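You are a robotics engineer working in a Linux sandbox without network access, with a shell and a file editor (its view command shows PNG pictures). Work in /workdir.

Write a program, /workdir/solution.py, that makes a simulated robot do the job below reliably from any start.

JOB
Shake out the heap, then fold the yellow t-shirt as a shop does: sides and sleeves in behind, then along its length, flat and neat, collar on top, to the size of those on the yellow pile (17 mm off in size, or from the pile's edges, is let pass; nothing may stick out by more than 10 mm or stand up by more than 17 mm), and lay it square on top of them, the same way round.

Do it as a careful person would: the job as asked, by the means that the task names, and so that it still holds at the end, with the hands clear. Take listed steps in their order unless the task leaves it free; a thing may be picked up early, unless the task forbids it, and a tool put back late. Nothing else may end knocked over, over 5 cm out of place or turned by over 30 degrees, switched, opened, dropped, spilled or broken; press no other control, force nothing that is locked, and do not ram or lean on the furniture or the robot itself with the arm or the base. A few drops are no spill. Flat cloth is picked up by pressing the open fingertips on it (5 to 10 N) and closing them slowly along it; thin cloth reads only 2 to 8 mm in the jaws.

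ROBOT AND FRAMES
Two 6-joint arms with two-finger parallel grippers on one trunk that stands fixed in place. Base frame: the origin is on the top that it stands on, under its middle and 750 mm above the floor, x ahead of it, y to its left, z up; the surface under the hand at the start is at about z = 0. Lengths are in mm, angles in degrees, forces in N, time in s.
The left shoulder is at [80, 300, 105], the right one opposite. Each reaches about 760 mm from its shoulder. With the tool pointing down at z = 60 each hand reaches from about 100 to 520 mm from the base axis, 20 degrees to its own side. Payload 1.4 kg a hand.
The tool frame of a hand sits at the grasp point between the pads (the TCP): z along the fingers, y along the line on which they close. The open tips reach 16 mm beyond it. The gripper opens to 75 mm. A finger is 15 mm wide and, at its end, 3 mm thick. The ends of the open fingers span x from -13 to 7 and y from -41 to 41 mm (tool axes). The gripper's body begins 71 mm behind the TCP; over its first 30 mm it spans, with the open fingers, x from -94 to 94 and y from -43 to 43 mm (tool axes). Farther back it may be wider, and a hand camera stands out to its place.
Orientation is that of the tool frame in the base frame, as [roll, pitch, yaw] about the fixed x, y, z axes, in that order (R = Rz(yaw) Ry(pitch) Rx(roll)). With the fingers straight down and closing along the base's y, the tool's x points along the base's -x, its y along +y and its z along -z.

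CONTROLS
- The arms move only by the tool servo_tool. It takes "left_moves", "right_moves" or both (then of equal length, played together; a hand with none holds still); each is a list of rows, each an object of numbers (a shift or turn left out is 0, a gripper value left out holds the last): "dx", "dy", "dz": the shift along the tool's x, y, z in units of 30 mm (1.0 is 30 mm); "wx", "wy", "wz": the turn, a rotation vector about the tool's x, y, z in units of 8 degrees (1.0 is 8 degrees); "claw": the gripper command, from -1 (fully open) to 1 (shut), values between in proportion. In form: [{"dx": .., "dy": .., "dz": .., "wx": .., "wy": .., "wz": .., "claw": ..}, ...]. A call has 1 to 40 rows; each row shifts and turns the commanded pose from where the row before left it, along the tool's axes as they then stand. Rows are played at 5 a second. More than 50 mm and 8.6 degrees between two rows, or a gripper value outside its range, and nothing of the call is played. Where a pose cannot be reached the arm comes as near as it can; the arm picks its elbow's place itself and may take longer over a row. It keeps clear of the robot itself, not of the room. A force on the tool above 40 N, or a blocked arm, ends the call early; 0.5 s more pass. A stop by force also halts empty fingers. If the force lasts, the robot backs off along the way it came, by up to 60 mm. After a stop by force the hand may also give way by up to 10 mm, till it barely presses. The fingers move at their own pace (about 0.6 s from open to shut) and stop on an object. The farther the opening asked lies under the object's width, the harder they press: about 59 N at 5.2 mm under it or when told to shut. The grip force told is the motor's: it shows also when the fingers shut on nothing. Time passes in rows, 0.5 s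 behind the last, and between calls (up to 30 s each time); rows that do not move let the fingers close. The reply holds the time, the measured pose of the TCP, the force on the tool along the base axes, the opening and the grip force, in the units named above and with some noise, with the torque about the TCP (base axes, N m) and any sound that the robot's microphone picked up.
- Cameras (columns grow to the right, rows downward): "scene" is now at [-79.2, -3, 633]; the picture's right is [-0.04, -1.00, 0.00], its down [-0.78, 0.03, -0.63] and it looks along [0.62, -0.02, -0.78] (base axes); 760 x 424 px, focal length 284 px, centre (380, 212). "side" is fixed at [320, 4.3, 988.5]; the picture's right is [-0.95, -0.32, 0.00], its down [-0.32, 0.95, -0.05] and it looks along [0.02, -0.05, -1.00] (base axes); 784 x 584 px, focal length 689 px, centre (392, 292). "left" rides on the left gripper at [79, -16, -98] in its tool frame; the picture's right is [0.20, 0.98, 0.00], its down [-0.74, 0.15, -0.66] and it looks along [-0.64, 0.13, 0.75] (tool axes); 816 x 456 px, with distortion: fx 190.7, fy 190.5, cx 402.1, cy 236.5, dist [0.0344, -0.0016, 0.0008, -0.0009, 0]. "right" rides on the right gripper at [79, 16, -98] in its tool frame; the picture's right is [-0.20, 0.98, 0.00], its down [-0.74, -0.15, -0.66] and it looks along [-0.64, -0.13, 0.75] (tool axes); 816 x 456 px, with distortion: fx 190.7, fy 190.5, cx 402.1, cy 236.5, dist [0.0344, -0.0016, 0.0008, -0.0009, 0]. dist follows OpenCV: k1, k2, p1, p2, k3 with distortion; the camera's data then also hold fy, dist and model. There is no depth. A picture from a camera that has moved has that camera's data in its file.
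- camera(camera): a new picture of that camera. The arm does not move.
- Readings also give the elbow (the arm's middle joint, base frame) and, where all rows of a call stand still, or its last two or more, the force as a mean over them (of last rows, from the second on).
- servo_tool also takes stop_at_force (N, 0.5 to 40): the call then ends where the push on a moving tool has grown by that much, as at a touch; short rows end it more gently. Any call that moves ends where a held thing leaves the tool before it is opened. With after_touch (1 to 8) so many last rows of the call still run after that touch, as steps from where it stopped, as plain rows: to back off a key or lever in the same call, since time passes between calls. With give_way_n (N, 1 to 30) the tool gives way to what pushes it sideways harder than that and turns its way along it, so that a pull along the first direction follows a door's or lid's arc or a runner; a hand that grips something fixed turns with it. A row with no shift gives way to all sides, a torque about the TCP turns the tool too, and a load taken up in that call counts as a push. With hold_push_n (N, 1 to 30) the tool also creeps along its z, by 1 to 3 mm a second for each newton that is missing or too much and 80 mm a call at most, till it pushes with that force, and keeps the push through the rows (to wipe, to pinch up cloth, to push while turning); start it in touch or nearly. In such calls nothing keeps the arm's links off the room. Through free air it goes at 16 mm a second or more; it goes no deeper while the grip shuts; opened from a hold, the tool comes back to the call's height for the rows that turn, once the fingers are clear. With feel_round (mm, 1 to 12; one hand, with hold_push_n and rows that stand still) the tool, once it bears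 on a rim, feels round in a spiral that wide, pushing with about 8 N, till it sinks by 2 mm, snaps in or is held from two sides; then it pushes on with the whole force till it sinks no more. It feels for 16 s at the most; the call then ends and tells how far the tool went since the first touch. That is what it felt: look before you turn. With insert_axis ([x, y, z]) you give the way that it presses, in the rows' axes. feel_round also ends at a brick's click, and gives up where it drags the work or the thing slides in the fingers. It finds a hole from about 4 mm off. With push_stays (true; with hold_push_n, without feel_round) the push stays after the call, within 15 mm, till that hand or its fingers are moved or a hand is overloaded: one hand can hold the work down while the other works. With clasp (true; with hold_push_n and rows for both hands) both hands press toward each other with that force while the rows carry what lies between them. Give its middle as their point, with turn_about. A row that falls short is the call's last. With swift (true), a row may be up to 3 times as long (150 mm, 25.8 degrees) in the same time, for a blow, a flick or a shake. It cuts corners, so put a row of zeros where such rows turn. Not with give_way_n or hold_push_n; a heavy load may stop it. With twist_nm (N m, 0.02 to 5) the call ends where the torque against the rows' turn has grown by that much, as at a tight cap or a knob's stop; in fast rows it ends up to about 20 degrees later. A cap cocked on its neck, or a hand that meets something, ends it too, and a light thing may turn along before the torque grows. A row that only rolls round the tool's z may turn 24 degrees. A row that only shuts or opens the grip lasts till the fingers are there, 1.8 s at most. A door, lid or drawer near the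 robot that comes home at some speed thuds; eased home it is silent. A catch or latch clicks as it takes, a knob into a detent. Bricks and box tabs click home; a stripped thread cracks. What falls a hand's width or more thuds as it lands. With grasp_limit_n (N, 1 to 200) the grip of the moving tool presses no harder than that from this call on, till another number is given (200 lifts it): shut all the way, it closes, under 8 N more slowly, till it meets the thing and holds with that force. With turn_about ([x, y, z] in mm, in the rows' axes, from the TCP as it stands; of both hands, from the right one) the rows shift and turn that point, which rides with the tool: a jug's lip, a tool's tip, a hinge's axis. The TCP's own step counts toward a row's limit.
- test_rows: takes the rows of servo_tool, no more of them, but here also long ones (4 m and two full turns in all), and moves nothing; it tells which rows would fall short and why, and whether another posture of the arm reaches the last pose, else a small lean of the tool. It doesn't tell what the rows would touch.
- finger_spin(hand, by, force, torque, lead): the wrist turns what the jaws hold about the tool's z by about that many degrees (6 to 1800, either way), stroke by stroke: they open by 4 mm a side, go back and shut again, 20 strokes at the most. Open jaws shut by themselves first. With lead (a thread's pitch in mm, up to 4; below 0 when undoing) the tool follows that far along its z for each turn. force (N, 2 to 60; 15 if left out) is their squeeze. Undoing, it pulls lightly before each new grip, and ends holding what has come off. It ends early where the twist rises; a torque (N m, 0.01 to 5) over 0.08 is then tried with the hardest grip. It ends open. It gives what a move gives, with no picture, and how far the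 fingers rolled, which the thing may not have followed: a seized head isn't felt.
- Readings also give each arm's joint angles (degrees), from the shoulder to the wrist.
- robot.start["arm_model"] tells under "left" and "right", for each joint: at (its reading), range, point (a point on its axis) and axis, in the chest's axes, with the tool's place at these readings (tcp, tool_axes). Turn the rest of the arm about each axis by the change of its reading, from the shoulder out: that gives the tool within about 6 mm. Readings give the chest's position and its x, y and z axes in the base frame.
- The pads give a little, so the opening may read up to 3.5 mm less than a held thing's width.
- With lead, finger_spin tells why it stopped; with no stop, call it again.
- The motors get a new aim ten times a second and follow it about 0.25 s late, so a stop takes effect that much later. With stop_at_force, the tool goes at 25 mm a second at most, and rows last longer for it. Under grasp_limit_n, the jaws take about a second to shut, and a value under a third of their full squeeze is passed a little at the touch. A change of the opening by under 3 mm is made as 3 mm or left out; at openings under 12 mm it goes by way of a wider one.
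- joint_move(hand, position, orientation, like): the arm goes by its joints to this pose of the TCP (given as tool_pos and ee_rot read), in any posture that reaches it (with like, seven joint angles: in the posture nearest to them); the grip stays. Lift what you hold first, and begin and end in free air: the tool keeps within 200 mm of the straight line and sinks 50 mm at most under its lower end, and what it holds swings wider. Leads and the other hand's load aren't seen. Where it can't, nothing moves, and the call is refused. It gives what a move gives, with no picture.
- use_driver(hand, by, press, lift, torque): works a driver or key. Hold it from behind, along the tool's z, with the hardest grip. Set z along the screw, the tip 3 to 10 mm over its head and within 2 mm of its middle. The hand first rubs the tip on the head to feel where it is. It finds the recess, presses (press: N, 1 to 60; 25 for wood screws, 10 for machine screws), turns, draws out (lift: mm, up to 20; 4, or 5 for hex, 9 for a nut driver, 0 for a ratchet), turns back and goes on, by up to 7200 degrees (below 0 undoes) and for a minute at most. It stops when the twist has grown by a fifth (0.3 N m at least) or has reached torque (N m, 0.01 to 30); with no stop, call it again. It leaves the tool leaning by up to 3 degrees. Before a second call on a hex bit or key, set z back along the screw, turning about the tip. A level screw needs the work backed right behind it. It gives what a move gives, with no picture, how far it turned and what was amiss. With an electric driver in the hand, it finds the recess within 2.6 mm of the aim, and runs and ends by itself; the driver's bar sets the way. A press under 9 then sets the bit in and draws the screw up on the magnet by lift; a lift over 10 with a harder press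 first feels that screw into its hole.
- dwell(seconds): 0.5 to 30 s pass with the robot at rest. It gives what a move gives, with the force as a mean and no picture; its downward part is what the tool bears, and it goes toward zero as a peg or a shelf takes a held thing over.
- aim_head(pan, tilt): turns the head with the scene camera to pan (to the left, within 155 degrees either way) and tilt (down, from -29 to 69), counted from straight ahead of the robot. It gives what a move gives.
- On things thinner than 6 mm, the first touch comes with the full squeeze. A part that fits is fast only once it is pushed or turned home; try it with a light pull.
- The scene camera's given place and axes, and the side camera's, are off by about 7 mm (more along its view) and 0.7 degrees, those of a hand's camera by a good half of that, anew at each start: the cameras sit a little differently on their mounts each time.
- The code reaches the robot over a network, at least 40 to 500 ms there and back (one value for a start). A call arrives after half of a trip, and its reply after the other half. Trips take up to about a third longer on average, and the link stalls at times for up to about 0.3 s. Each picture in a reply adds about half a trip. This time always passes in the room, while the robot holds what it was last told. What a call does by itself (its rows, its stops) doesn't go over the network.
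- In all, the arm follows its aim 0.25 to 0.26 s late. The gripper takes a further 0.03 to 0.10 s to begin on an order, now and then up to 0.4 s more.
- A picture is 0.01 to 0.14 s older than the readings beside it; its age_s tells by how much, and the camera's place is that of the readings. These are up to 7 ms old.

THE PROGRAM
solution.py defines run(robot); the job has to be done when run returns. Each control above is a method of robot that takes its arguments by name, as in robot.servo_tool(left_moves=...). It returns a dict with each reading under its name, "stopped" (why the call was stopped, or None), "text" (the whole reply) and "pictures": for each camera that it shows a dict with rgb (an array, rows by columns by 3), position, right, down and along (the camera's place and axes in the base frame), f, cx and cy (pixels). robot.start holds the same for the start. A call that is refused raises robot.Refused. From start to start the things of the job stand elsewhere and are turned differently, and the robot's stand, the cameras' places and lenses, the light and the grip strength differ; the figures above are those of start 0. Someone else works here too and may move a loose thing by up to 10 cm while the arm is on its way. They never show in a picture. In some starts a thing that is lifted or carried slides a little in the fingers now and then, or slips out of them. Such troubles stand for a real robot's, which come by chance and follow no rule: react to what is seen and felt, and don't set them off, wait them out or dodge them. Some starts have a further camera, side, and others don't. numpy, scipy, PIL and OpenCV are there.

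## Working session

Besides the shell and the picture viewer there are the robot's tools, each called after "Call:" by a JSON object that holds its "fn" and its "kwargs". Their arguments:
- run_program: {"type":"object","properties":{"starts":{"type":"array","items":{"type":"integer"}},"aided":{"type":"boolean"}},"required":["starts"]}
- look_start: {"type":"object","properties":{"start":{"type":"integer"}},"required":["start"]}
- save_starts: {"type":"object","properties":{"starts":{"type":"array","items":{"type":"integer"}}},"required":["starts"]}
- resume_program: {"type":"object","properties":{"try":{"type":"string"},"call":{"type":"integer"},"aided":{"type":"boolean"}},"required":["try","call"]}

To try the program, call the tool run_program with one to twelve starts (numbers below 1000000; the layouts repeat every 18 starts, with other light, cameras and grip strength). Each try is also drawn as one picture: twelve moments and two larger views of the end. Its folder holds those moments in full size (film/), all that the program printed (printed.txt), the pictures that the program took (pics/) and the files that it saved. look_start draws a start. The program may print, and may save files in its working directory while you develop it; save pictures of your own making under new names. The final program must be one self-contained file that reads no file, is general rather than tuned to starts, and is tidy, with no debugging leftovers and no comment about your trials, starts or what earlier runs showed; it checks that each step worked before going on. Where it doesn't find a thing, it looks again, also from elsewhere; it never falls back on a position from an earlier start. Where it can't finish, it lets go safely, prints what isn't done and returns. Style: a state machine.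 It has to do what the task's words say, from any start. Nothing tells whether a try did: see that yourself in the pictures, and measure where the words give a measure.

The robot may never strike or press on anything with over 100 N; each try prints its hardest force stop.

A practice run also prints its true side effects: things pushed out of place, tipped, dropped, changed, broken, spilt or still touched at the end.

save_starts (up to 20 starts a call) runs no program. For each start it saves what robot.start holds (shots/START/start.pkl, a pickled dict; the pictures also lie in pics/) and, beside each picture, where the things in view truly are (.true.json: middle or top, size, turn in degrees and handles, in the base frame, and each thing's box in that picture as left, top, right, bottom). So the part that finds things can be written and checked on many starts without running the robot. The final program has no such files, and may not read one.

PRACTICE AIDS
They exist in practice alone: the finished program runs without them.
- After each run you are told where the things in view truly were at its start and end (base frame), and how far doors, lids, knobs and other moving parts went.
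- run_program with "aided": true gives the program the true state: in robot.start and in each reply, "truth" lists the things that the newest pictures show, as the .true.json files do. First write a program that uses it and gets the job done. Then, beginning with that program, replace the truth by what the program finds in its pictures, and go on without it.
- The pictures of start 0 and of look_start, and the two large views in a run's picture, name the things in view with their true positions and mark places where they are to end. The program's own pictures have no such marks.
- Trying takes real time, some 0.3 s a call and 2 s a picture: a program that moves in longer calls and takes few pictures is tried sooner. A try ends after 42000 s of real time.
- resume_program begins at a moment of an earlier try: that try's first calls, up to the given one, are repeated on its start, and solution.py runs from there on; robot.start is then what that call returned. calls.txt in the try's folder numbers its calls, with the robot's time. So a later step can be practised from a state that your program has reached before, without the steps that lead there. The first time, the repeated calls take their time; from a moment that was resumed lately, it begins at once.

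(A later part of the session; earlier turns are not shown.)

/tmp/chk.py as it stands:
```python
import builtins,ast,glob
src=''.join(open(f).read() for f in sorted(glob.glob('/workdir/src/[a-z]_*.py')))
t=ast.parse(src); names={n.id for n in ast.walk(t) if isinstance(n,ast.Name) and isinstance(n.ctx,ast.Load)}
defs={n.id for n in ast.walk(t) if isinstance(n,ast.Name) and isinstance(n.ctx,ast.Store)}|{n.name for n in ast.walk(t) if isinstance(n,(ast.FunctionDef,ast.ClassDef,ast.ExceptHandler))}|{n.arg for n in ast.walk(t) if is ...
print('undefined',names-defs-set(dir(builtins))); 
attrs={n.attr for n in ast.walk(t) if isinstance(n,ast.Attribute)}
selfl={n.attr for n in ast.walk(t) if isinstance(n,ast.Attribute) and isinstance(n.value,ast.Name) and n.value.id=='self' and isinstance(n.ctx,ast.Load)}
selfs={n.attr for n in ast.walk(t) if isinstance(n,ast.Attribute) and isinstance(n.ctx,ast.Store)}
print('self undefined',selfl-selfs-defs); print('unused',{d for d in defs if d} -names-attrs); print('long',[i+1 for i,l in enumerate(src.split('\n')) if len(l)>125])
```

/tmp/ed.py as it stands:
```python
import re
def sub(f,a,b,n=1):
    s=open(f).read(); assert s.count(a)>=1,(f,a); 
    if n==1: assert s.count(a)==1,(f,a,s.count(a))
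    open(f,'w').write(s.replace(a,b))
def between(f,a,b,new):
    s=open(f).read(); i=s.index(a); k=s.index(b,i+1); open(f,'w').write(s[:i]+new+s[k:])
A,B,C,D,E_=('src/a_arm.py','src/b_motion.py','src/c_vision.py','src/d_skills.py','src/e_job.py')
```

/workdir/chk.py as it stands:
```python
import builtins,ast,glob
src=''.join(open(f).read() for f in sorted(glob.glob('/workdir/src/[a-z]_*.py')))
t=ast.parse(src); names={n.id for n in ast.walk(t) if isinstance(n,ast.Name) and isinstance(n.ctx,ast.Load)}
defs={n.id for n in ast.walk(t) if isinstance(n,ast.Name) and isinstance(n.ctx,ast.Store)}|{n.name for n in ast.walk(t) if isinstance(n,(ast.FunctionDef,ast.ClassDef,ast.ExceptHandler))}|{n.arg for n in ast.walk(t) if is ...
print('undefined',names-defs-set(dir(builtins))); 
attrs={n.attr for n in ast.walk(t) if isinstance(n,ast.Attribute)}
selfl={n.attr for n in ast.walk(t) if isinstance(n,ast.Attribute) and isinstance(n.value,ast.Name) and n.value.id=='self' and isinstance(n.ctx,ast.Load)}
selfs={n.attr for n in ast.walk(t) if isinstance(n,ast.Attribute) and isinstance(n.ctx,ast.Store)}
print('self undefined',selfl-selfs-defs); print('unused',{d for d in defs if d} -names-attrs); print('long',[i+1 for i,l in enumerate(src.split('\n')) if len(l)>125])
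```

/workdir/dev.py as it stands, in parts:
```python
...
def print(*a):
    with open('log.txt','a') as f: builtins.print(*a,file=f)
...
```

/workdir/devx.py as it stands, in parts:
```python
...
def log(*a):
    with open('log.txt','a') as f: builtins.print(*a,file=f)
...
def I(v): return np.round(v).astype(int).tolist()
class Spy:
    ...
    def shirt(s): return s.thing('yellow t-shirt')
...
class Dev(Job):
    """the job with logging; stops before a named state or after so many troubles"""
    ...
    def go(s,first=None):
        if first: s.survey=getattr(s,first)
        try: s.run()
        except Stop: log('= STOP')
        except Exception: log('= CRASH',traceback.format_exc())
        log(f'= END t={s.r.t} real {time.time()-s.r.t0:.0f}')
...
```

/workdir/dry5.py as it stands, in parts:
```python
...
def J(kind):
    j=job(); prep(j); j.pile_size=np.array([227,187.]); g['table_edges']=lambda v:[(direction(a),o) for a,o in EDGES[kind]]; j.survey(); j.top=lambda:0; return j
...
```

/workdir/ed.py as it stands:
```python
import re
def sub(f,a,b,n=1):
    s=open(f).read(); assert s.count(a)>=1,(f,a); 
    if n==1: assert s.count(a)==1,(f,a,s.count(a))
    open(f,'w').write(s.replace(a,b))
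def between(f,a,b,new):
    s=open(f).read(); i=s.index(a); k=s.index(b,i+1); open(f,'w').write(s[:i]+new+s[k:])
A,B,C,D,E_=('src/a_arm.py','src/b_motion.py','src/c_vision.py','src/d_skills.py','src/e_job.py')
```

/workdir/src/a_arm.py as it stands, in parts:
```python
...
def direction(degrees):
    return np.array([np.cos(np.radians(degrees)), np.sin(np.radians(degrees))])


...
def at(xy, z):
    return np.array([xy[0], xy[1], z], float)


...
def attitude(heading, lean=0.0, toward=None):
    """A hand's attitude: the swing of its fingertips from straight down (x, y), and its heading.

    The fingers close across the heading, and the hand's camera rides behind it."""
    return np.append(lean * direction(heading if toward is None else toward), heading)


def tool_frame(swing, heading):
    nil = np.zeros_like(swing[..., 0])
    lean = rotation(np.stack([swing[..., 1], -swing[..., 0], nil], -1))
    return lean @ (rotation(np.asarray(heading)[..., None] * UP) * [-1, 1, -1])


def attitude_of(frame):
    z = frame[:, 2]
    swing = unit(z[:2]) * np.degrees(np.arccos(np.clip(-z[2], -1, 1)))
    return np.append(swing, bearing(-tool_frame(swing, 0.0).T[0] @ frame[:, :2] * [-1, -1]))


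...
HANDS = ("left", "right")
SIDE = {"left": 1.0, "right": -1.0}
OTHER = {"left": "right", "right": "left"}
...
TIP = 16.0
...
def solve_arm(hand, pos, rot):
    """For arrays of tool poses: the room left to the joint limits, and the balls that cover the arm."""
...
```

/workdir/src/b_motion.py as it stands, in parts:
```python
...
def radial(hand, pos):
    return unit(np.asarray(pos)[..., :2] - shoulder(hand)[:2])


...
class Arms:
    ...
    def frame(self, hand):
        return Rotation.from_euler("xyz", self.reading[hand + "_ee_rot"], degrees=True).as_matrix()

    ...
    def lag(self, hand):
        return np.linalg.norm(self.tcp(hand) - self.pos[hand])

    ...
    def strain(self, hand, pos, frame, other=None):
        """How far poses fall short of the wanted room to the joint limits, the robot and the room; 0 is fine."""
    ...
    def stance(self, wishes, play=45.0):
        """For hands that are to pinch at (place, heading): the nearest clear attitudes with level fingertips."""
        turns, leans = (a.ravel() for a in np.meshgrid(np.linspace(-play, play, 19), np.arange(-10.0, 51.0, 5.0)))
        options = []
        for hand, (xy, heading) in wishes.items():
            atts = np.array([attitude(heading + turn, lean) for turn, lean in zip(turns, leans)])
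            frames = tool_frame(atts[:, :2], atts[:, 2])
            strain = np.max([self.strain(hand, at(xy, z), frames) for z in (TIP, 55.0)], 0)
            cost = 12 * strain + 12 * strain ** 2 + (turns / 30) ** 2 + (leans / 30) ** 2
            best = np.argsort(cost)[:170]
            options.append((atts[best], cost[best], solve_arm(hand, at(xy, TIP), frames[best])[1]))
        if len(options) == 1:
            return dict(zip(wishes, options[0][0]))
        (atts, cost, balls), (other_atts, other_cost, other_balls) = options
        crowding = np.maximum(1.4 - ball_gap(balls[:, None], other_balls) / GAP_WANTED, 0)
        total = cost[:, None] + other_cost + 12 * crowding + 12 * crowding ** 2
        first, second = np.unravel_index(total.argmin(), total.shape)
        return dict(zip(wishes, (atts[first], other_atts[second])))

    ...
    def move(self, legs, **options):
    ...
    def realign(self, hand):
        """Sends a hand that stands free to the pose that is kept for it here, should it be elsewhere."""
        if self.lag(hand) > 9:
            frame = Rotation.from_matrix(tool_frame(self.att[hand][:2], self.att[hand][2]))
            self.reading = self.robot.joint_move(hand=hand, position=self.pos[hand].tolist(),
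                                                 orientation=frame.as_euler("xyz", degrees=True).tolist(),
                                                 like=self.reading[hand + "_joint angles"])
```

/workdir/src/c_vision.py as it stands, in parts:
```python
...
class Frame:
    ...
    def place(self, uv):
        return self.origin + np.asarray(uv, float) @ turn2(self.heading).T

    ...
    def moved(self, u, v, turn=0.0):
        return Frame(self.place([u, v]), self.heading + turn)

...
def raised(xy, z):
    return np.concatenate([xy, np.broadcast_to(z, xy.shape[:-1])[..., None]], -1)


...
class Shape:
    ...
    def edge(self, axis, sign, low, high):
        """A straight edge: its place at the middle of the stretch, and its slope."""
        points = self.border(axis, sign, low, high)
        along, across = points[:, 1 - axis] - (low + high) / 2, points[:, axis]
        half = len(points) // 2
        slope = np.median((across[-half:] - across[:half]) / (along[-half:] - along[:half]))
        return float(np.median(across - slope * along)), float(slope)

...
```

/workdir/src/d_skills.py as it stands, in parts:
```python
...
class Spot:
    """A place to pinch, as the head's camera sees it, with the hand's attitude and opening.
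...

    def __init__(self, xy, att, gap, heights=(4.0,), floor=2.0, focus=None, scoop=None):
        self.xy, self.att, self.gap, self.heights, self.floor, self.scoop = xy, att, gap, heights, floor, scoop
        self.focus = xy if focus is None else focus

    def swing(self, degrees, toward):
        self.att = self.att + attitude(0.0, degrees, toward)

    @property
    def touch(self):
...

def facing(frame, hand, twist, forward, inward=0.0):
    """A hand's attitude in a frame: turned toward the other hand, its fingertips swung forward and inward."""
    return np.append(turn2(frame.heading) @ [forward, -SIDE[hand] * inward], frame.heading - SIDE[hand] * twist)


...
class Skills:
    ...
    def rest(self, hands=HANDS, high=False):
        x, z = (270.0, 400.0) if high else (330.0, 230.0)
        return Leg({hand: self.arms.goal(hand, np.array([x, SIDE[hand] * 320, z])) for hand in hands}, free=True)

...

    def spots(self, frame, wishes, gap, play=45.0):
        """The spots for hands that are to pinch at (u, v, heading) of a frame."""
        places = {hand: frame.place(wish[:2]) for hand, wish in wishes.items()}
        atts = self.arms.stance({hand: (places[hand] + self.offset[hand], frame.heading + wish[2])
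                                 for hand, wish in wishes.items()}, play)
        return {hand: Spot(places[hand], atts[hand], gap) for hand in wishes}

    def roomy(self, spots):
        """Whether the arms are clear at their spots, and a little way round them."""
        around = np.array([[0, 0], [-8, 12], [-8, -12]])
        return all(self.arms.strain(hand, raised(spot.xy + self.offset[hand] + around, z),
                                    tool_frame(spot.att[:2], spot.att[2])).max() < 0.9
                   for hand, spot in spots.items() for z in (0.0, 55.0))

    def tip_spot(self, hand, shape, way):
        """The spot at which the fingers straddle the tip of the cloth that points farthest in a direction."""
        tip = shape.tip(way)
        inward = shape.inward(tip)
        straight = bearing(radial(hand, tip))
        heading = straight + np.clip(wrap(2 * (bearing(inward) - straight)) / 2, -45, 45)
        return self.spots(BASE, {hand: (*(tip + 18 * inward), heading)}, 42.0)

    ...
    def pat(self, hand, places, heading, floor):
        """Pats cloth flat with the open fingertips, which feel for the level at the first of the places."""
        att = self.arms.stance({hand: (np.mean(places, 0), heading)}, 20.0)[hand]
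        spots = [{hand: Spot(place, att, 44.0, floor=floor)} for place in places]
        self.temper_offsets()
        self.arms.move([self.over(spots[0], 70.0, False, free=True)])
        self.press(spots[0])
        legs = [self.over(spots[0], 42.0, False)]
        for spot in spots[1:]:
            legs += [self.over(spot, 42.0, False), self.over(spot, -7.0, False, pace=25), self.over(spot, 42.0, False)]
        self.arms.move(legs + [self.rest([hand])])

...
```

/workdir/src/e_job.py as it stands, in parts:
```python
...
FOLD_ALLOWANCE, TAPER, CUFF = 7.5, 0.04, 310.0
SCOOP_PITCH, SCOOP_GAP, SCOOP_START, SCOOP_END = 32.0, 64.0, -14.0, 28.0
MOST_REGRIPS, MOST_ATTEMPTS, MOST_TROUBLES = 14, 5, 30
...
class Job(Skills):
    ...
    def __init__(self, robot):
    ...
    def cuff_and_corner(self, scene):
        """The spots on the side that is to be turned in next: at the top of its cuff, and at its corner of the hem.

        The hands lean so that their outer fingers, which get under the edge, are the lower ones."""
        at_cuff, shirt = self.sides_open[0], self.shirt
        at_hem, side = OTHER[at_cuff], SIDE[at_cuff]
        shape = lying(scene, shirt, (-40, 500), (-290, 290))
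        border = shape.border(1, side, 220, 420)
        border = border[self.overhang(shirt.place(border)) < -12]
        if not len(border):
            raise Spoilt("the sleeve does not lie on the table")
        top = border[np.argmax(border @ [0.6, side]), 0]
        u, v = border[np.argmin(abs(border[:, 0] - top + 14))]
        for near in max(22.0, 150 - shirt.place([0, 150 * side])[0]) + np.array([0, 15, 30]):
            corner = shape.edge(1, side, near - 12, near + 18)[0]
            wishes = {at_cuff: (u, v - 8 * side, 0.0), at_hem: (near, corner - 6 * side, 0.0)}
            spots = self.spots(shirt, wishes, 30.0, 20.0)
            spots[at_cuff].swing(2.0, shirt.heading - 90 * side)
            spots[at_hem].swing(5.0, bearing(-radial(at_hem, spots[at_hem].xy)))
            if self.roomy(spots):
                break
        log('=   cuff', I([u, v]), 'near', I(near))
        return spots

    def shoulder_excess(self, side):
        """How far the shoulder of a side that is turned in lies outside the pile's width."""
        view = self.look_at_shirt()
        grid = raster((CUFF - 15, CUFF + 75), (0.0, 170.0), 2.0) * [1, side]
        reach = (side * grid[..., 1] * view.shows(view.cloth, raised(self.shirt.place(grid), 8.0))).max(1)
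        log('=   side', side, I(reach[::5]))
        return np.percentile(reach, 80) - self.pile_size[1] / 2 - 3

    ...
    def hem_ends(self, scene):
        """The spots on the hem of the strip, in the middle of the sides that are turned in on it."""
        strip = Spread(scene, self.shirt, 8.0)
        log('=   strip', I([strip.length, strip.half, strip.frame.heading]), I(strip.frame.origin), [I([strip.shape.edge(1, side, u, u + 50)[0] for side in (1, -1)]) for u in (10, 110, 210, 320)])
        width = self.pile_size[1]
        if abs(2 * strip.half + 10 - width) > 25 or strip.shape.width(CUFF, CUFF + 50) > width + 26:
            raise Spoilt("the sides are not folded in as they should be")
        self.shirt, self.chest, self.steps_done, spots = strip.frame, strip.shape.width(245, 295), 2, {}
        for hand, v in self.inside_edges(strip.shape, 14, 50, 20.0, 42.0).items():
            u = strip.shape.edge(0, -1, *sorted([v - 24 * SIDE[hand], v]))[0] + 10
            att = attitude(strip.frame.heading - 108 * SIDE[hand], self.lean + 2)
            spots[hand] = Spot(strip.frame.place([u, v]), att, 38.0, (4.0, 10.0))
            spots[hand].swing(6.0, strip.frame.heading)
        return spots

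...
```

View /workdir/v/a.png

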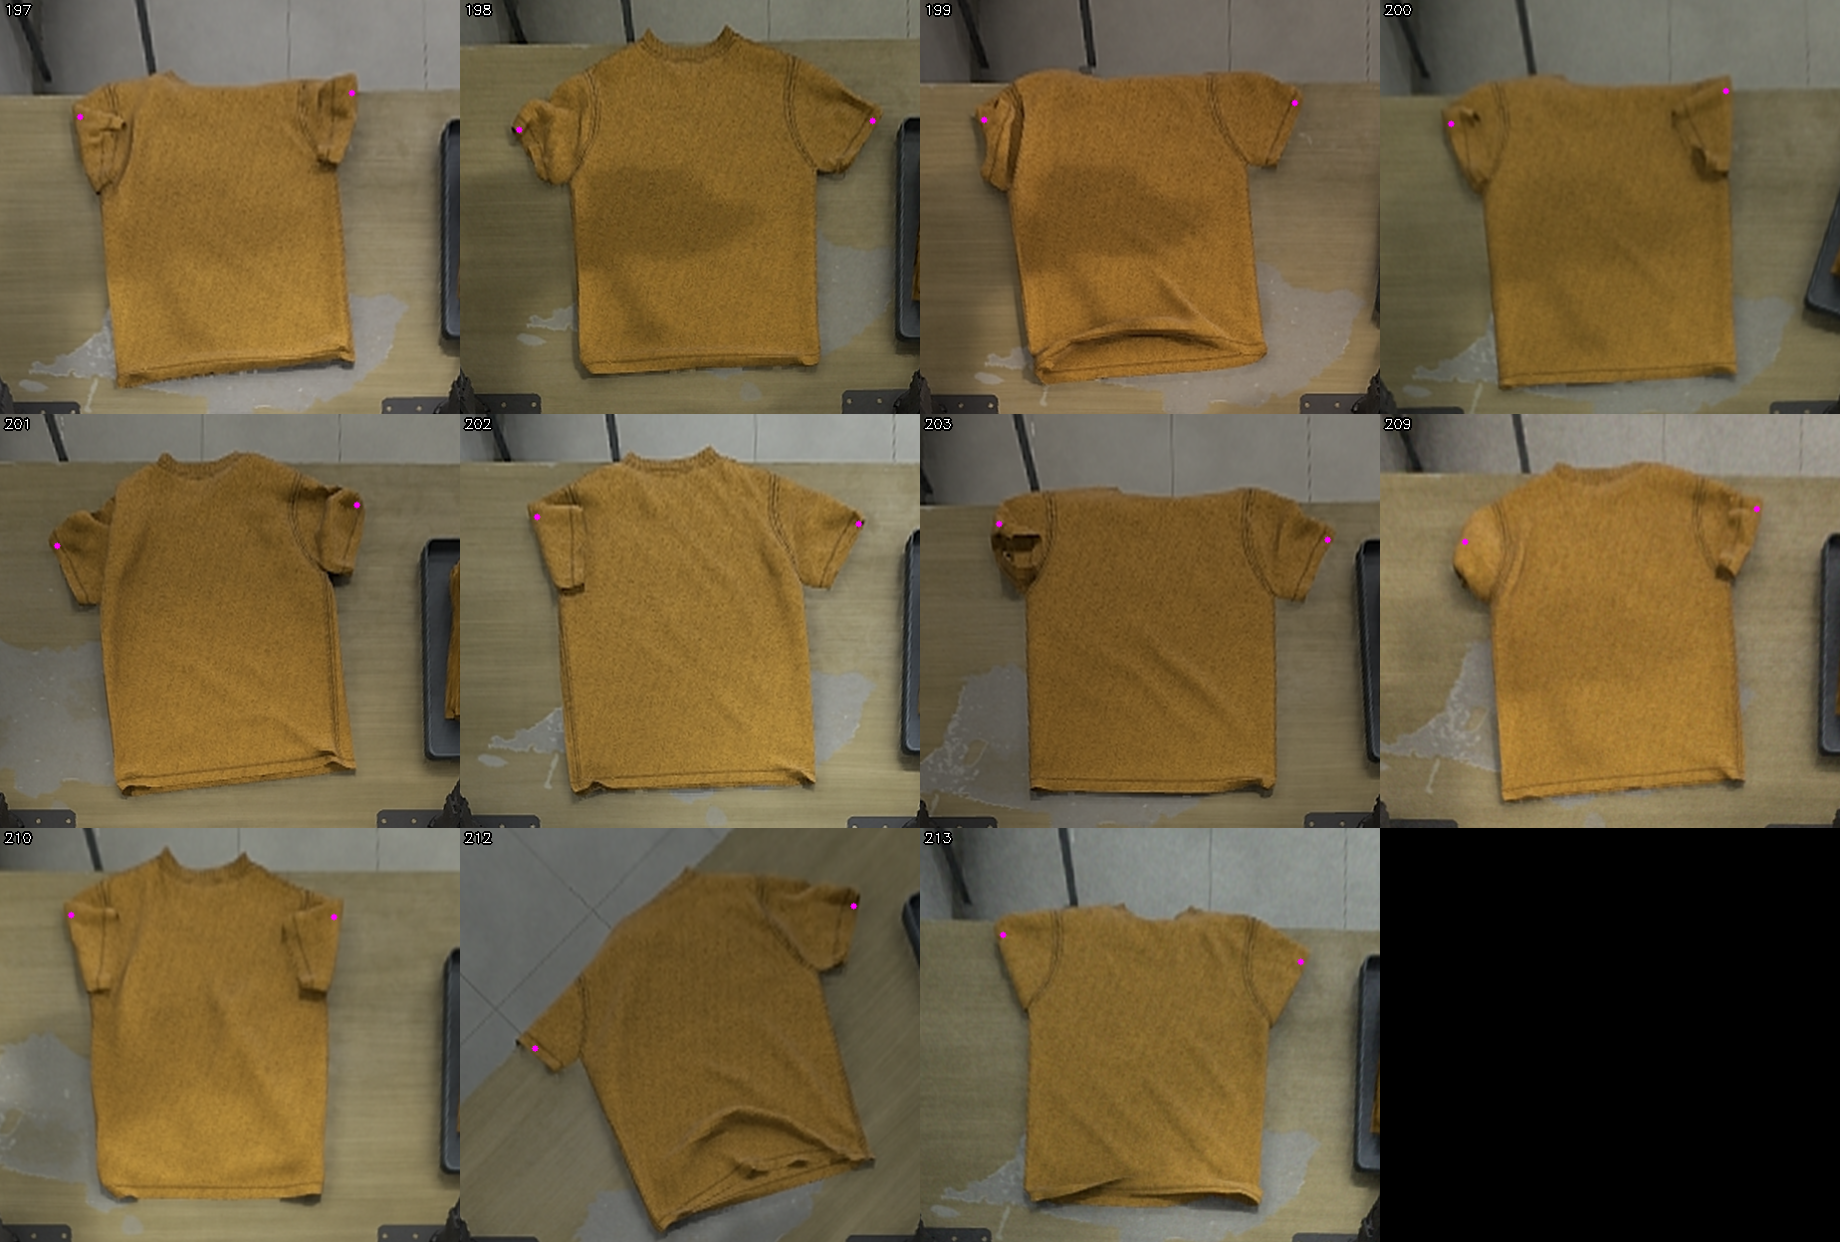

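```bash
cd /workdir && python - <<'EOF'
exec(open('/workdir/ed.py').read())
sub(B,'''        """For hands that are to pinch at (place, heading): the nearest clear attitudes with level fingertips."""''',
'''        """For hands that are to pinch at (place, heading, swing): the nearest clear attitudes with level fingertips."""''')
sub(B,'for hand, (xy, heading) in wishes.items():','for hand, (xy, heading, swing) in wishes.items():')
sub(B,'for turn, lean in zip(turns, leans)])\n','for turn, lean in zip(turns, leans)]) + at(swing, 0.0)\n')
between(D,'    def spots(self','    def roomy(','''    def spots(self, frame, wishes, gap, play=45.0, swings=None):
        """The spots for hands that are to pinch at (u, v, heading) of a frame, their fingertips swung by so much."""
        places = {hand: frame.place(wish[:2]) for hand, wish in wishes.items()}
        swings = swings or dict.fromkeys(wishes, (0.0, 0.0))
        atts = self.arms.stance({hand: (places[hand] + self.offset[hand], frame.heading + wish[2], swings[hand])
                                 for hand, wish in wishes.items()}, play)
        return {hand: Spot(places[hand], atts[hand], gap) for hand in wishes}

''')
sub(D,'(np.mean(places, 0), heading)}','(np.mean(places, 0), heading, (0.0, 0.0))}')
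between(D,'    def __init__(self, xy, att, gap, heights','def facing(','''    def __init__(self, xy, att, gap, heights=(4.0,), floor=2.0, focus=None, scoop=None):
        self.xy, self.att, self.gap, self.heights, self.scoop = xy, att, gap, heights, scoop
        self.focus = xy if focus is None else focus
        x, y, z = tool_frame(att[:2], att[2])[2]
        self.touch = floor + 7 * abs(x) + (gap / 2 + 3) * abs(y) - TIP * z


''')
sub(E_,'''            spots[hand].swing(6.0, strip.frame.heading)
''','')
sub(E_,'108 * SIDE[hand], self.lean + 2)','108 * SIDE[hand], self.lean + 2) + attitude(0.0, 6.0, strip.frame.heading)')
between(E_,'        for near in max(22.0','        log(\'=   cuff','''        nearest = max(22.0, 150 - shirt.place([0, 150 * side])[0])
        swings = {at_cuff: 2 * direction(shirt.heading - 90 * side), at_hem: -5 * radial(at_hem, shirt.place([nearest, 150 * side]))}
        for near, play in ((nearest, 20.0), (nearest + 15, 20.0), (nearest + 15, 35.0), (nearest + 30, 50.0)):
            corner = shape.edge(1, side, near - 12, near + 18)[0]
            wishes = {at_cuff: (u, v - 8 * side, 0.0), at_hem: (near, corner - 6 * side, 0.0)}
            spots = self.spots(shirt, wishes, 30.0, play, swings)
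            if self.roomy(spots):
                break
''')
EOF
cat > /tmp/st.py <<'EOF'
import os; os.chdir('/workdir')
import sys; sys.argv=['x']; sys.path.insert(0,'/workdir')
exec(open('/workdir/dry5.py').read().split("for kind in sys")[0])
for kind,vv in (('plain',0),('plain',-22),('slant',0),('slant',-22)):
  for side in (1,-1):
    j=J(kind); sh=j.bench.moved(125,vv); at_cuff='left' if side>0 else 'right'; at_hem=OTHER[at_cuff]; o=[]
    for near in (25,40,55):
      for play in (20,35,50):
        sw={at_cuff:2*direction(sh.heading-90*side),at_hem:-5*radial(at_hem,sh.place([near,150*side]))}
        sp=j.spots(sh,{at_cuff:(330,200*side,0),at_hem:(near,150*side,0)},30.,play,sw); s=sp[at_hem]
        st=max(j.arms.strain(at_hem,at(s.xy,z),tool_frame(s.att[:2],s.att[2])) for z in (0,55))
        o.append(f"{near}/{play} {I(s.att)} {st:.1f}{'*' if j.roomy(sp) else ''}")
    print(kind,vv,side,' | '.join(o))
EOF
python /tmp/st.py
```

```text
plain 0 1 25/20 [-10, -1, -20] 0.4* | 25/35 [-10, 0, -27] 0.1* | 25/50 [-10, 0, -28] 0.1* | 40/20 [13, 0, 20] 0.2* | 40/35 [-10, 0, -31] 0.0* | 40/50 [-10, 0, -28] 0.0* | 55/20 [18, 1, 18] 0.0* | 55/35 [-9, 1, -35] 0.0* | 55/50 [-10, 1, -33] 0.0*
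plain 0 -1 25/20 [-10, 1, 20] 0.4* | 25/35 [-10, 0, 27] 0.1* | 25/50 [-10, 0, 28] 0.1* | 40/20 [13, 0, -20] 0.2* | 40/35 [-10, 0, 31] 0.0* | 40/50 [-10, 0, 28] 0.0* | 55/20 [18, -1, -18] 0.0* | 55/35 [-9, -1, 35] 0.0* | 55/50 [-10, -1, 33] 0.0*
plain -22 1 25/20 [-10, -1, -20] 0.0* | 25/35 [-6, -3, -19] 0.0* | 25/50 [-11, -2, -17] 0.0* | 40/20 [-11, -1, -20] 0.0* | 40/35 [-10, -1, -23] 0.0* | 40/50 [-10, -1, -22] 0.0* | 55/20 [18, 1, 18] 0.0* | 55/35 [-10, 0, -27] 0.0* | 55/50 [-10, 0, -28] 0.0*
plain -22 -1 25/20 [47, -8, -16] 1.8 | 25/35 [-10, 0, 27] 1.2 | 25/50 [-10, 0, 28] 1.2 | 40/20 [18, -2, -20] 0.3* | 40/35 [-9, -1, 35] 0.7 | 40/50 [-9, -1, 39] 0.7 | 55/20 [18, -2, -20] 0.3 | 55/35 [15, -7, -35] 0.2* | 55/50 [-9, -1, 39] 0.2*
slant 0 1 25/20 [-1, -5, 15] 0.0* | 25/35 [-1, -5, 15] 0.0* | 25/50 [-1, -5, 15] 0.0* | 40/20 [-1, -5, 15] 0.0* | 40/35 [-1, -5, 15] 0.0* | 40/50 [-1, -5, 15] 0.0* | 55/20 [-1, -5, 15] 0.0* | 55/35 [-1, -5, 15] 0.0* | 55/50 [-1, -5, 15] 0.0*
slant 0 -1 25/20 [-10, -1, 35] 3.7 | 25/35 [-8, -3, 50] 2.3 | 25/50 [23, -12, -35] 1.1 | 40/20 [38, 1, -5] 3.2 | 40/35 [31, -7, -20] 2.3 | 40/50 [27, -15, -35] 0.9 | 55/20 [38, 1, -5] 2.5 | 55/35 [31, -7, -20] 1.7 | 55/50 [27, -15, -35] 0.3
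slant -22 1 25/20 [-1, -5, 15] 0.0* | 25/35 [-1, -5, 15] 0.0* | 25/50 [-1, -5, 15] 0.0* | 40/20 [-1, -5, 15] 0.0* | 40/35 [-1, -5, 15] 0.0* | 40/50 [-1, -5, 15] 0.0* | 55/20 [-1, -5, 15] 0.0* | 55/35 [-1, -5, 15] 0.0* | 55/50 [-1, -5, 15] 0.0*
slant -22 -1 25/20 [43, 1, -5] 4.0 | 25/35 [31, -7, -20] 2.8 | 25/50 [27, -15, -35] 2.0 | 40/20 [48, 0, -5] 3.4 | 40/35 [36, -9, -20] 2.7 | 40/50 [27, -15, -35] 1.3 | 55/20 [48, 0, -5] 2.8 | 55/35 [36, -9, -20] 2.0 | 55/50 [31, -18, -35] 1.0
```

```bash
cd /workdir && awk '/^= spread/,/^= fold_length/' runs/065_start212/log.txt | cut -c1-250 | tail -50; grep -h "edges" runs/*start212/log.txt | head
```

```text
= spread t=349.8 #175
 #176 [4674s t=359.9]    | l40 [121,52,67] e[-209,-268,-163] a[26,2,4] F[0,-1,0] g24.1/0 | r40 [188,-215,67] e[-142,105,-163] a[21,-2,-4] F[1,2,0] g24.4/0
 #177 [4680s t=363.0]    | l11 [333,322,230] e[3,2,0] a[26,2,4] F[-3,0,-3] g24.1/0 | r11 [329,-319,232] e[-1,1,2] a[21,-2,-4] F[-4,1,-4] g24.4/0
= check_spread t=363.0 #177
 #178 [4681s t=] camera side  [[190,-225,12],[97,36,18],[359,227,-33],[533,-205,16]] n[543,47,-8] open 0.94 top 23.0
 #179 [4682s t=364.8] aim_head  
 #180 [4682s t=] camera scene  [[190,-225,12],[97,36,18],[359,227,-33],[533,-205,16]] n[543,47,-8] open 0.94 top 23.0
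=   spread [430, 156, 230, 248, 19] [139, -96]
= fold_side t=364.8 #180
 #181 [4683s t=] camera scene  [[190,-225,12],[97,36,18],[359,227,-33],[533,-205,16]] n[543,47,-8] open 0.94 top 23.0
 #182 [4686s t=369.0]    | l11 [339,207,49] e[3,1,2] a[0,0,19] F[1,1,1] g30.2/0 | r11 [158,71,53] e[4,1,4] a[0,-2,19] F[2,3,1] g30.6/0
 #183 [4687s t=] camera left 
 #184 [4687s t=] camera right 
    match left [321, 188] offset [0, 9] level -1 moved 17
    match right [148, 61] offset [3, 9] level 1 moved 3
 #185 [4700s t=372.0]    | l6 [324,199,16] e[3,3,10] a[0,0,19] F[1,2,8] g30.2/0 | r6 [154,72,22] e[3,2,18] a[0,-2,19] F[2,4,9] g30.6/0
    match left [321, 188] offset [0, 9] level -2 moved 0
    match right [148, 61] offset [3, 9] level 4 moved 0
 #186 [4787s t=378.5]    | l3 [326,190,16] e[8,-4,11] a[0,0,19] F[2,1,8] g2.0/60 | r3 [152,68,22] e[4,0,15] a[0,-2,19] F[0,-2,6] g4.7/7
 #187 [4822s t=381.7]    | l12 [399,12,31] e[1,2,3] a[3,9,19] F[-6,5,-2] g2.0/60 | r12 [187,-24,30] e[1,0,2] a[-2,24,19] F[0,0,2] g2.2/60
 #188 [4826s t=] camera scene  [[186,-224,12],[135,-60,12],[363,24,25],[530,-202,17]] n[535,51,-8] open 0.75 top 35.0
=   side left excess 3 [94, 96, 100, 102, 106, 106]
 #189 [4847s t=386.3]    | l16 [332,319,229] e[2,-1,-1] a[26,2,4] F[-1,-2,-2] g21.4/0 | r16 [328,-318,228] e[-2,2,-2] a[26,-2,-4] F[-3,2,-5] g22.2/0
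= fold_side t=386.3 #189
 #190 [4848s t=] camera scene  [[186,-224,12],[134,-63,4],[359,29,25],[530,-202,17]] n[535,51,-8] open 0.76 top 35.0
 #191 [4851s t=390.9]    | l15 [209,-213,49] e[2,2,2] a[-7,-9,39] F[2,-3,0] g30.6/0 | r15 [509,-200,54] e[0,1,2] a[35,29,39] F[1,-1,0] g28.2/0
 #192 [4852s t=] camera right 
 #193 [4853s t=] camera left 
    match right [506, -210] offset [12, -2] level 4 moved 14
    match left [207, -224] offset [12, 20] level -2 moved 16
 #194 [4867s t=393.8]    | l6 [220,-209,17] e[1,-5,23] a[-8,-4,39] F[1,-1,5] g30.6/0 | r6 [526,-209,20] e[9,2,17] a[30,28,39] F[-3,-1,3] g28.2/1
    match right [506, -210] offset [16, 0] level 2 moved 5
    match left [207, -224] offset [12, 20] level -2 moved 0
 #195 [4877s t=394.8]    | l1 [217,-201,22] e[-3,3,-7] a[-7,-9,39] F[3,-8,0] g30.6/0 | r1 [516,-210,26] e[-1,1,-6] a[30,28,39] F[1,0,-1] g28.2/0
 #196 [4903s t=397.3]    | l6 [220,-208,17] e[0,-3,23] a[-8,-4,39] F[1,0,6] g30.6/0 | r6 [534,-205,20] e[11,4,19] a[30,28,39] F[-2,0,4] g31.2/0
 #197 [5027s t=408.8]    | l4 [219,-207,16] e[0,-6,22] a[-8,-4,39] F[0,1,4] g1.7/61 | r4 [526,-206,21] e[16,8,19] a[30,28,39] F[-1,1,3] g3.1/9
 #198 [5060s t=412.5]    | l14 [188,-110,28] e[0,1,0] a[-2,-21,39] F[0,0,1] g1.7/60 | r14 [457,24,32] e[3,1,4] a[37,8,31] F[2,1,2] g3.1/8
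 #199 [5064s t=] camera scene  [[159,-128,10],[134,-74,4],[358,26,25],[468,21,18]] n[534,50,-6] open 0.55 top 40.0
=   side right excess 1 [98, 100, 100, 98, 98, 98]
 #200 [5097s t=419.9]    | l28 [337,319,230] e[7,-1,0] a[26,2,4] F[2,0,4] g22.2/0 | r28 [333,-320,229] e[3,0,-1] a[26,-2,-4] F[3,0,4] g22.4/0
= fold_length t=419.9 #200
```

```bash
cd /workdir && python - <<'EOF'
exec(open('/workdir/ed.py').read())
between(E_,'        nearest = max(22.0','    def shoulder_excess','''        nearest = max(22.0, 150 - shirt.place([0, 150 * side])[0])
        swings = {at_cuff: 2 * direction(shirt.heading - 90 * side),
                  at_hem: -5 * radial(at_hem, shirt.place([nearest, 150 * side]))}
        options = []
        for near, play in np.array([[0, 20], [15, 20], [15, 35], [15, 50], [35, 50]]) + [nearest, 0]:
            corner = shape.edge(1, side, near - 12, near + 18)[0]
            wishes = {at_cuff: (u, v - 8 * side, 0.0), at_hem: (near, corner - 6 * side, 0.0)}
            options.append(self.spots(shirt, wishes, 30.0, play, swings))
            if self.crowding(options[-1]) < 0.85:
                break
        log('=   cuff', I([u, v]), 'near', I([near, play]), [round(self.crowding(o), 1) for o in options])
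        return min(options, key=self.crowding)

''')
between(D,'    def roomy(self','    def tip_spot(','''    def crowding(self, spots):
        """The worst strain on the arms at their spots, and a little way round them."""
        around = np.array([[0, 0], [-4, 7], [-4, -7]])
        return max(self.arms.strain(hand, raised(spot.xy + self.offset[hand] + around, z),
                                    tool_frame(spot.att[:2], spot.att[2])).max()
                   for hand, spot in spots.items() for z in (0.0, 55.0))

''')
EOF
(timeout 550 python dry5.py plain > /tmp/d_plain.txt 2>&1 &) ; timeout 550 python dry5.py slant > /tmp/d_slant.txt 2>&1; sleep 3; grep -h "^side\|Error\|Trace" /tmp/d_plain.txt /tmp/d_slant.txt | cut -c1-260; python chk.py
```

```text
side 180 13.5s
side 13.5s
side 220 14.3s
side 14.7s
side 210 14.3s
side 15.1s STRAIN 0.56
side 210 14.3s
side 15.1s
side 180 13.5s
side 0.0s STRAIN 2.53 STRAIN 2.53 STRAIN 2.53 STRAIN 2.60 TROUBLE no clear way for the arm
side 220 14.1s
side 0.0s STRAIN 2.15 STRAIN 2.15 STRAIN 2.15 STRAIN 2.15 TROUBLE no clear way for the arm
side 210 13.5s
side 0.0s STRAIN 2.42 STRAIN 2.42 STRAIN 2.42 STRAIN 2.42 TROUBLE no clear way for the arm
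side 210 14.1s
side 16.7s STRAIN 0.79 STRAIN 0.79 STRAIN 0.79 STRAIN 0.79 STRAIN 0.71 [left 5/6 [232, -200, -3, 33, -24, -39] slack 46 body 20] STRAIN 0.71 [left 0/4 [232, -200, -3, 33, -24, -39] slack 46 body 20]
undefined {'I', 'log'}
self undefined set()
unused {'run', 'Job', '_'}
long [746, 821, 831, 908, 1010, 1254, 1285, 1361, 1421, 1477, 1532, 1570]
```

```bash
cd /workdir && python - <<'EOF'
exec(open('/workdir/ed.py').read())
between(D,'    def crowding(self','    def tip_spot(','''    def crowding(self, spots):
        """The worst strain on the two arms, at their spots and over them."""
        heights = np.array([[0, 0, 0.0], [0, 0, 55.0]])
        poses = {hand: (at(spot.xy + self.offset[hand], 0.0) + heights, tool_frame(spot.att[:2], spot.att[2]))
                 for hand, spot in spots.items()}
        return max(self.arms.strain(hand, *poses[hand], solve_arm(OTHER[hand], *poses[OTHER[hand]])[1]).max()
                   for hand in HANDS)

''')
EOF
cat > /tmp/st.py <<'EOF'
import os; os.chdir('/workdir')
import sys; sys.argv=['x']; sys.path.insert(0,'/workdir')
exec(open('/workdir/dry5.py').read().split("for kind in sys")[0])
for kind,vv in (('plain',0),('plain',-22),('slant',22),('slant',0),('slant',-22)):
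  for side,S in ((-1,5),(-1,0)):
    j=J(kind); sh=j.bench.moved(125,vv); at_cuff='left' if side>0 else 'right'; at_hem=OTHER[at_cuff]; o=[]
    for near in (22,40,60,80):
      for play in (20,35,50):
        sw={at_cuff:2*direction(sh.heading-90*side),at_hem:-S*radial(at_hem,sh.place([near,150*side]))}
        sp=j.spots(sh,{at_cuff:(330,200*side,0),at_hem:(near,150*side,0)},30.,play,sw); s=sp[at_hem]
        o.append(f"{near}/{play} {I(s.att)} {j.crowding(sp):.1f}".replace(', ',','))
    print(kind,vv,S,' | '.join(o))
EOF
python /tmp/st.py
```

```text
plain 0 5 22/20 [-10,1,20] 0.3 | 22/35 [-10,0,27] 0.1 | 22/50 [-10,0,28] 0.2 | 40/20 [13,0,-20] 0.5 | 40/35 [-10,0,31] 0.1 | 40/50 [-10,0,28] 0.2 | 60/20 [17,-2,-20] 0.1 | 60/35 [-10,-1,35] 0.2 | 60/50 [-10,-1,33] 0.0 | 80/20 [22,-4,-20] 0.3 | 80/35 [22,-4,-19] 0.3 | 80/50 [-9,-2,39] 0.0
plain 0 0 22/20 [-10,-3,16] 0.3 | 22/35 [-10,-3,16] 0.3 | 22/50 [-5,-1,11] 0.3 | 40/20 [-10,-2,13] 0.2 | 40/35 [-10,-3,16] 0.1 | 40/50 [-10,-3,17] 0.0 | 60/20 [-9,-3,20] 0.1 | 60/35 [-9,-3,19] 0.2 | 60/50 [-10,-3,17] 0.1 | 80/20 [-9,-3,20] 0.0 | 80/35 [-9,-3,19] 0.0 | 80/50 [-9,-4,22] 0.0
plain -22 5 22/20 [-10,1,20] 1.4 | 22/35 [-10,0,27] 1.2 | 22/50 [-10,0,28] 1.2 | 40/20 [18,-2,-20] 0.9 | 40/35 [-9,-1,35] 0.7 | 40/50 [-9,-1,39] 0.7 | 60/20 [18,-2,-20] 0.7 | 60/35 [15,-7,-35] 0.3 | 60/50 [-8,-2,44] 0.4 | 80/20 [22,-4,-20] 0.5 | 80/35 [21,-7,-27] 0.3 | 80/50 [21,-7,-28] 0.3
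plain -22 0 22/20 [-10,-3,16] 0.3 | 22/35 [-10,-3,16] 0.3 | 22/50 [-10,-3,17] 0.4 | 40/20 [-9,-3,20] 0.1 | 40/35 [-9,-4,23] 0.2 | 40/50 [-9,-4,22] 0.3 | 60/20 [19,-5,-16] 0.6 | 60/35 [-9,-5,27] 0.3 | 60/50 [-9,-5,28] 0.3 | 80/20 [19,-5,-16] 0.4 | 80/35 [-9,-5,31] 0.0 | 80/50 [-8,-5,33] 0.0
slant 22 5 22/20 [-10,-1,35] 2.6 | 22/35 [-8,-3,50] 1.5 | 22/50 [23,-12,-35] 1.9 | 40/20 [-10,-1,35] 2.6 | 40/35 [27,-6,-20] 2.1 | 40/50 [23,-12,-35] 1.4 | 60/20 [33,2,-5] 2.5 | 60/35 [31,-7,-20] 1.2 | 60/50 [35,-21,-35] 1.0 | 80/20 [38,1,-5] 1.8 | 80/35 [36,-9,-20] 0.9 | 80/50 [35,-21,-35] 0.6
slant 22 0 22/20 [-8,-6,35] 1.1 | 22/35 [-7,-7,42] 0.8 | 22/50 [-7,-7,43] 0.8 | 40/20 [-8,-6,35] 1.9 | 40/35 [-7,-7,46] 0.5 | 40/50 [-7,-7,43] 0.6 | 60/20 [30,-3,-5] 1.7 | 60/35 [-7,-7,46] 0.5 | 60/50 [-7,-7,48] 0.5 | 80/20 [35,-3,-5] 1.1 | 80/35 [33,-12,-20] 0.8 | 80/50 [37,-16,-24] 0.7
slant 0 5 22/20 [-10,-1,35] 3.6 | 22/35 [-8,-3,50] 2.2 | 22/50 [23,-12,-35] 2.3 | 40/20 [38,1,-5] 3.3 | 40/35 [31,-7,-20] 2.4 | 40/50 [27,-15,-35] 1.5 | 60/20 [38,1,-5] 3.0 | 60/35 [36,-9,-20] 1.8 | 60/50 [31,-18,-35] 1.4 | 80/20 [43,1,-5] 2.2 | 80/35 [36,-9,-20] 1.2 | 80/50 [35,-21,-35] 0.8
slant 0 0 22/20 [-8,-6,35] 2.2 | 22/35 [-6,-8,50] 1.0 | 22/50 [-7,-7,48] 1.1 | 40/20 [-8,-6,35] 2.4 | 40/35 [-6,-8,50] 1.6 | 40/50 [25,-17,-35] 1.6 | 60/20 [35,-3,-5] 2.2 | 60/35 [28,-10,-20] 1.5 | 60/50 [33,-23,-35] 1.0 | 80/20 [40,-3,-5] 1.5 | 80/35 [33,-12,-20] 1.2 | 80/50 [33,-23,-35] 0.7
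slant -22 5 22/20 [43,1,-5] 4.2 | 22/35 [32,-7,-20] 3.3 | 22/50 [27,-15,-35] 2.7 | 40/20 [48,0,-5] 3.8 | 40/35 [36,-9,-20] 2.8 | 40/50 [27,-15,-35] 2.1 | 60/20 [48,0,-5] 2.8 | 60/35 [36,-9,-20] 2.2 | 60/50 [31,-18,-35] 1.6 | 80/20 [48,0,-5] 2.5 | 80/35 [40,-11,-20] 1.3 | 80/50 [35,-21,-35] 1.1
slant -22 0 22/20 [-8,-6,35] 3.7 | 22/35 [-6,-8,50] 2.3 | 22/50 [-6,-8,54] 1.9 | 40/20 [40,-3,-5] 3.1 | 40/35 [33,-12,-20] 2.4 | 40/50 [25,-17,-35] 1.7 | 60/20 [40,-3,-5] 2.7 | 60/35 [33,-12,-20] 1.7 | 60/50 [29,-20,-35] 1.5 | 80/20 [45,-4,-5] 1.9 | 80/35 [38,-14,-20] 1.3 | 80/50 [33,-23,-35] 1.0
```

```bash
cd /workdir && python - <<'EOF'
exec(open('/workdir/ed.py').read())
between(E_,'        nearest = max(22.0','    def shoulder_excess','''        nearest, options = max(22.0, 150 - shirt.place([0, 150 * side])[0]), []
        for farther, play, swing in CORNER_STANCES:
            near = nearest + farther
            corner = shape.edge(1, side, near - 12, near + 18)[0]
            wishes = {at_cuff: (u, v - 8 * side, 0.0), at_hem: (near, corner - 6 * side, 0.0)}
            swings = {at_cuff: 2 * direction(shirt.heading - 90 * side),
                      at_hem: -swing * radial(at_hem, shirt.place([near, corner]))}
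            options.append(self.spots(shirt, wishes, 30.0, play, swings))
            if self.crowding(options[-1]) < 0.8:
                break
        log('=   cuff', I([u, v]), 'near', I([near, play]), [round(self.crowding(o), 1) for o in options])
        return min(options, key=self.crowding)

''')
sub(E_,'SCOOP_PITCH, SCOOP_GAP, SCOOP_START','''# Ways to take a corner of the hem, the best first: how far from the hem, the play of the hand's heading, its swing.
CORNER_STANCES = ((0, 20.0, 5), (0, 30.0, 2), (0, 35.0, 0), (20, 50.0, 0), (38, 50.0, 0), (58, 50.0, 2))
SCOOP_PITCH, SCOOP_GAP, SCOOP_START''')
EOF
(timeout 550 python dry5.py plain > /tmp/d_plain.txt 2>&1 &) ; timeout 550 python dry5.py slant > /tmp/d_slant.txt 2>&1; sleep 3; grep -h "^side\|Error\|Trace\|TROUBLE" /tmp/d_plain.txt /tmp/d_slant.txt | cut -c1-200; python chk.py
cat > solution.py <<'EOF'
exec(open('/workdir/devx.py').read())
@guarded
def run(robot):
    j=Dev(robot); a=j.arms
    a.move([j.rest()])
    for h in HANDS:
        a.pos[h]=a.pos[h]+[15,-10,12]; a.att[h]=a.att[h]+[5,3,10]
        log('before',h,a.reading[h+'_joint angles'],a.lag(h))
        try: a.realign(h)
        except robot.Refused as e: log('refused',e)
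        log('after',h,a.reading[h+'_joint angles'],a.lag(h),attitude_of(a.frame(h)),a.att[h],a.reading['text'][:300])
    a.move([j.rest(high=True)])
    for h in HANDS: log(h,a.lag(h),attitude_of(a.frame(h)),a.att[h])
    j.stop_at='grab_heap'; j.go()
EOF
```

```text
side 180 13.5s
side 13.5s
side 220 14.3s
side 14.7s
side 210 14.3s
side 14.9s
side 210 14.1s
side 15.1s
side 180 13.5s
side 0.0s STRAIN 1.59 STRAIN 1.59 STRAIN 1.59 STRAIN 1.59 TROUBLE no clear way for the arm
side 220 14.1s
side 0.0s STRAIN 1.41 STRAIN 1.41 STRAIN 1.41 STRAIN 1.41 TROUBLE no clear way for the arm
side 210 13.5s
side 0.0s STRAIN 2.13 STRAIN 2.13 STRAIN 2.13 STRAIN 2.13 TROUBLE no clear way for the arm
side 210 14.1s
side 15.3s STRAIN 0.51
undefined {'I', 'log'}
self undefined set()
unused {'run', 'Job', '_'}
long [746, 821, 831, 909, 1011, 1257, 1288, 1364, 1424, 1480, 1535, 1573]
```

Call:
{"fn": "run_program", "kwargs": {"starts": [0], "aided": true}}

```text
start 0: the program ran to its end; ended at 29 s after 23 calls; force stops 0; side effects: rs tray was pushed out of place; picture: runs/066_start0/film.png
truly, at the start (base frame, mm): yellow t-shirt middle [381.0, 74.0, 33.0], its own corners (two of the hem, then the upper outer ends) [[393.0, 96.0, 1.0], [394.0, 44.0, 2.0], [430.0, -3.0, 1.0], [323.0, 112.0, 1.0]], the middle of its top edge [388.0, 49.0, 69.0], 18% lying open; folded yellow t-shirt middle [365.0, -352.0, 35.0], turned 111.0 degrees; folded yellow t-shirt middle [362.0, -348.0, 14.0], turned 109.0 degrees; stock tray middle [364.0, -349.0, 11.0], turned 110.0 degrees
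truly, at the end (base frame, mm): yellow t-shirt middle [381.0, 74.0, 33.0], its own corners (two of the hem, then the upper outer ends) [[393.0, 96.0, 1.0], [394.0, 44.0, 2.0], [430.0, -3.0, 1.0], [323.0, 112.0, 1.0]], the middle of its top edge [388.0, 49.0, 69.0], 18% lying open; folded yellow t-shirt middle [302.0, -391.0, 35.0], turned 90.0 degrees; folded yellow t-shirt middle [301.0, -385.0, 14.0], turned 89.0 degrees; stock tray middle [302.0, -385.0, 11.0], turned 89.0 degrees
```

```bash
cd /workdir && d=$(ls -d runs/* | tail -1); echo $d; cut -c1-240 $d/log.txt
```

```text
runs/066_start0
 #1 [1s t=1.5]    | l4 [333,317,230] e[-63,20,117] a[-1,0,0] F[-1,0,-1] g75.0/0 | r4 [328,-321,228] e[-70,-24,109] a[-2,0,0] F[1,2,2] g75.0/0
before left [-3.4, -10.0, 0.0, 90.3, 73.1, 90.3, 0.5] 17.880995498014077
 #2 [1s t=2.4] joint_move  
after left [-1.6, -11.2, 0.0, 90.5, 69.9, 93.7, 11.5] 2.4372115213908034 [30.6  4.8 14.1] [31.2  4.9 14.2] t: 2.4
left_tool_pos: [344.2, 309.9, 239.7]
left_ee_rot: [-176.9, 30.8, -165.0]
left_wrist_force: [-2.1, 0.7, -3.7]
left_torque: [0.01, -0.03, -0.02]
left_finger_gap: 75.0
left_grip_force: 0.1
left_joint angles: [-1.6, -11.2, 0.0, 90.5, 69.9, 93.7, 11.5]
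left_elbow: [28.8, 298.8, 364.2]
right_tool_p
before right [-4.4, -10.8, 0.0, 91.6, 73.1, 90.1, -0.3] 23.622658614135688
 #3 [2s t=3.3] joint_move  
after right [-6.7, -10.6, 0.0, 89.4, 70.6, 85.7, -11.4] 1.2529964086141567 [30.8  0.9  5.9] [31.2  1.1  5.8] t: 3.3
left_tool_pos: [344.5, 310.1, 241.1]
left_ee_rot: [-176.8, 31.0, -165.0]
left_wrist_force: [0.0, 0.2, -0.7]
left_torque: [-0.04, 0.01, 0.01]
left_finger_gap: 75.0
left_grip_force: 0.1
left_joint angles: [-1.6, -11.2, 0.0, 90.2, 70.0, 93.7, 11.5]
left_elbow: [28.8, 298.8, 364.2]
right_tool_pos
 #4 [3s t=4.9]    | l4 [268,318,405] e[-77,8,163] a[31,5,14] F[-1,3,4] g75.0/0 | r4 [271,-320,401] e[-74,10,159] a[31,1,6] F[0,1,-2] g75.0/0
left 5.685947590331814 [61.9  6.   5.4] [61.7  5.9  5.4]
right 1.3379088160259804 [61.7 -5.6 -5.3] [61.7 -5.9 -5.4]
= survey t=4.9 #4
 #5 [4s t=6.6] aim_head  
 #6 [4s t=] camera scene  [[393,96,1],[394,44,2],[430,-3,1],[323,112,1]] n[388,49,69] open 0.18 top 106.0
 #7 [5s t=8.5] aim_head  
 #8 [6s t=] camera scene  [[393,96,1],[394,44,2],[430,-3,1],[323,112,1]] n[388,49,69] open 0.18 top 106.0
 #9 [7s t=10.4] aim_head  
 #10 [7s t=] camera scene  [[393,96,1],[394,44,2],[430,-3,1],[323,112,1]] n[388,49,69] open 0.18 top 106.0
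= park_tray t=10.4 #10
 #11 [9s t=12.0]    | l1 [268,318,404] e[-2,-2,4] a[62,6,5] F[0,0,0] g75.0/0 | r1 [271,-320,401] e[1,0,1] a[62,-6,-5] F[-1,2,-1] g75.0/0
 #12 [9s t=13.3] aim_head  
 #13 [10s t=] camera scene  [[393,96,1],[394,44,2],[430,-3,1],[323,112,1]] n[388,49,69] open 0.18 top 106.0
 #14 [12s t=16.5]    | r11 [416,-472,73] e[146,-152,-327] a[62,-6,-5] F[-6,3,-1] g22.0/0
 #15 [13s t=] camera right 
 #16 [14s t=18.2]    | r4 [413,-463,27] e[-2,9,-43] a[6,19,20] F[2,-1,1] g22.0/0
 #17 [15s t=19.4]    | r2 [411,-458,23] e[-1,5,-2] a[4,18,20] F[-5,4,0] g7.2/17
 #18 [18s t=21.5]    | r7 [317,-516,25] e[-93,-59,0] a[4,18,20] F[3,-2,0] g6.2/21
 #19 [19s t=22.6]    | r2 [306,-508,25] e[-1,-1,-1] a[0,16,0] F[5,-5,0] g6.2/21
 #20 [21s t=24.6]    | r7 [308,-528,149] e[12,-30,123] a[0,16,0] F[0,2,-2] g16.2/0
= park_tray t=24.6 #20
 #21 [23s t=27.1]    | l8 [268,318,404] e[-2,-2,4] a[62,6,5] F[1,0,0] g75.0/0 | r8 [271,-321,399] e[-36,206,249] a[25,16,0] F[0,-2,4] g16.2/0
 #22 [23s t=28.3] aim_head  
 #23 [24s t=] camera scene  [[393,96,1],[394,44,2],[430,-3,1],[323,112,1]] n[388,49,69] open 0.18 top 106.0
= grab_heap t=28.3 #23
= STOP
= END t=28.3 real 24
```

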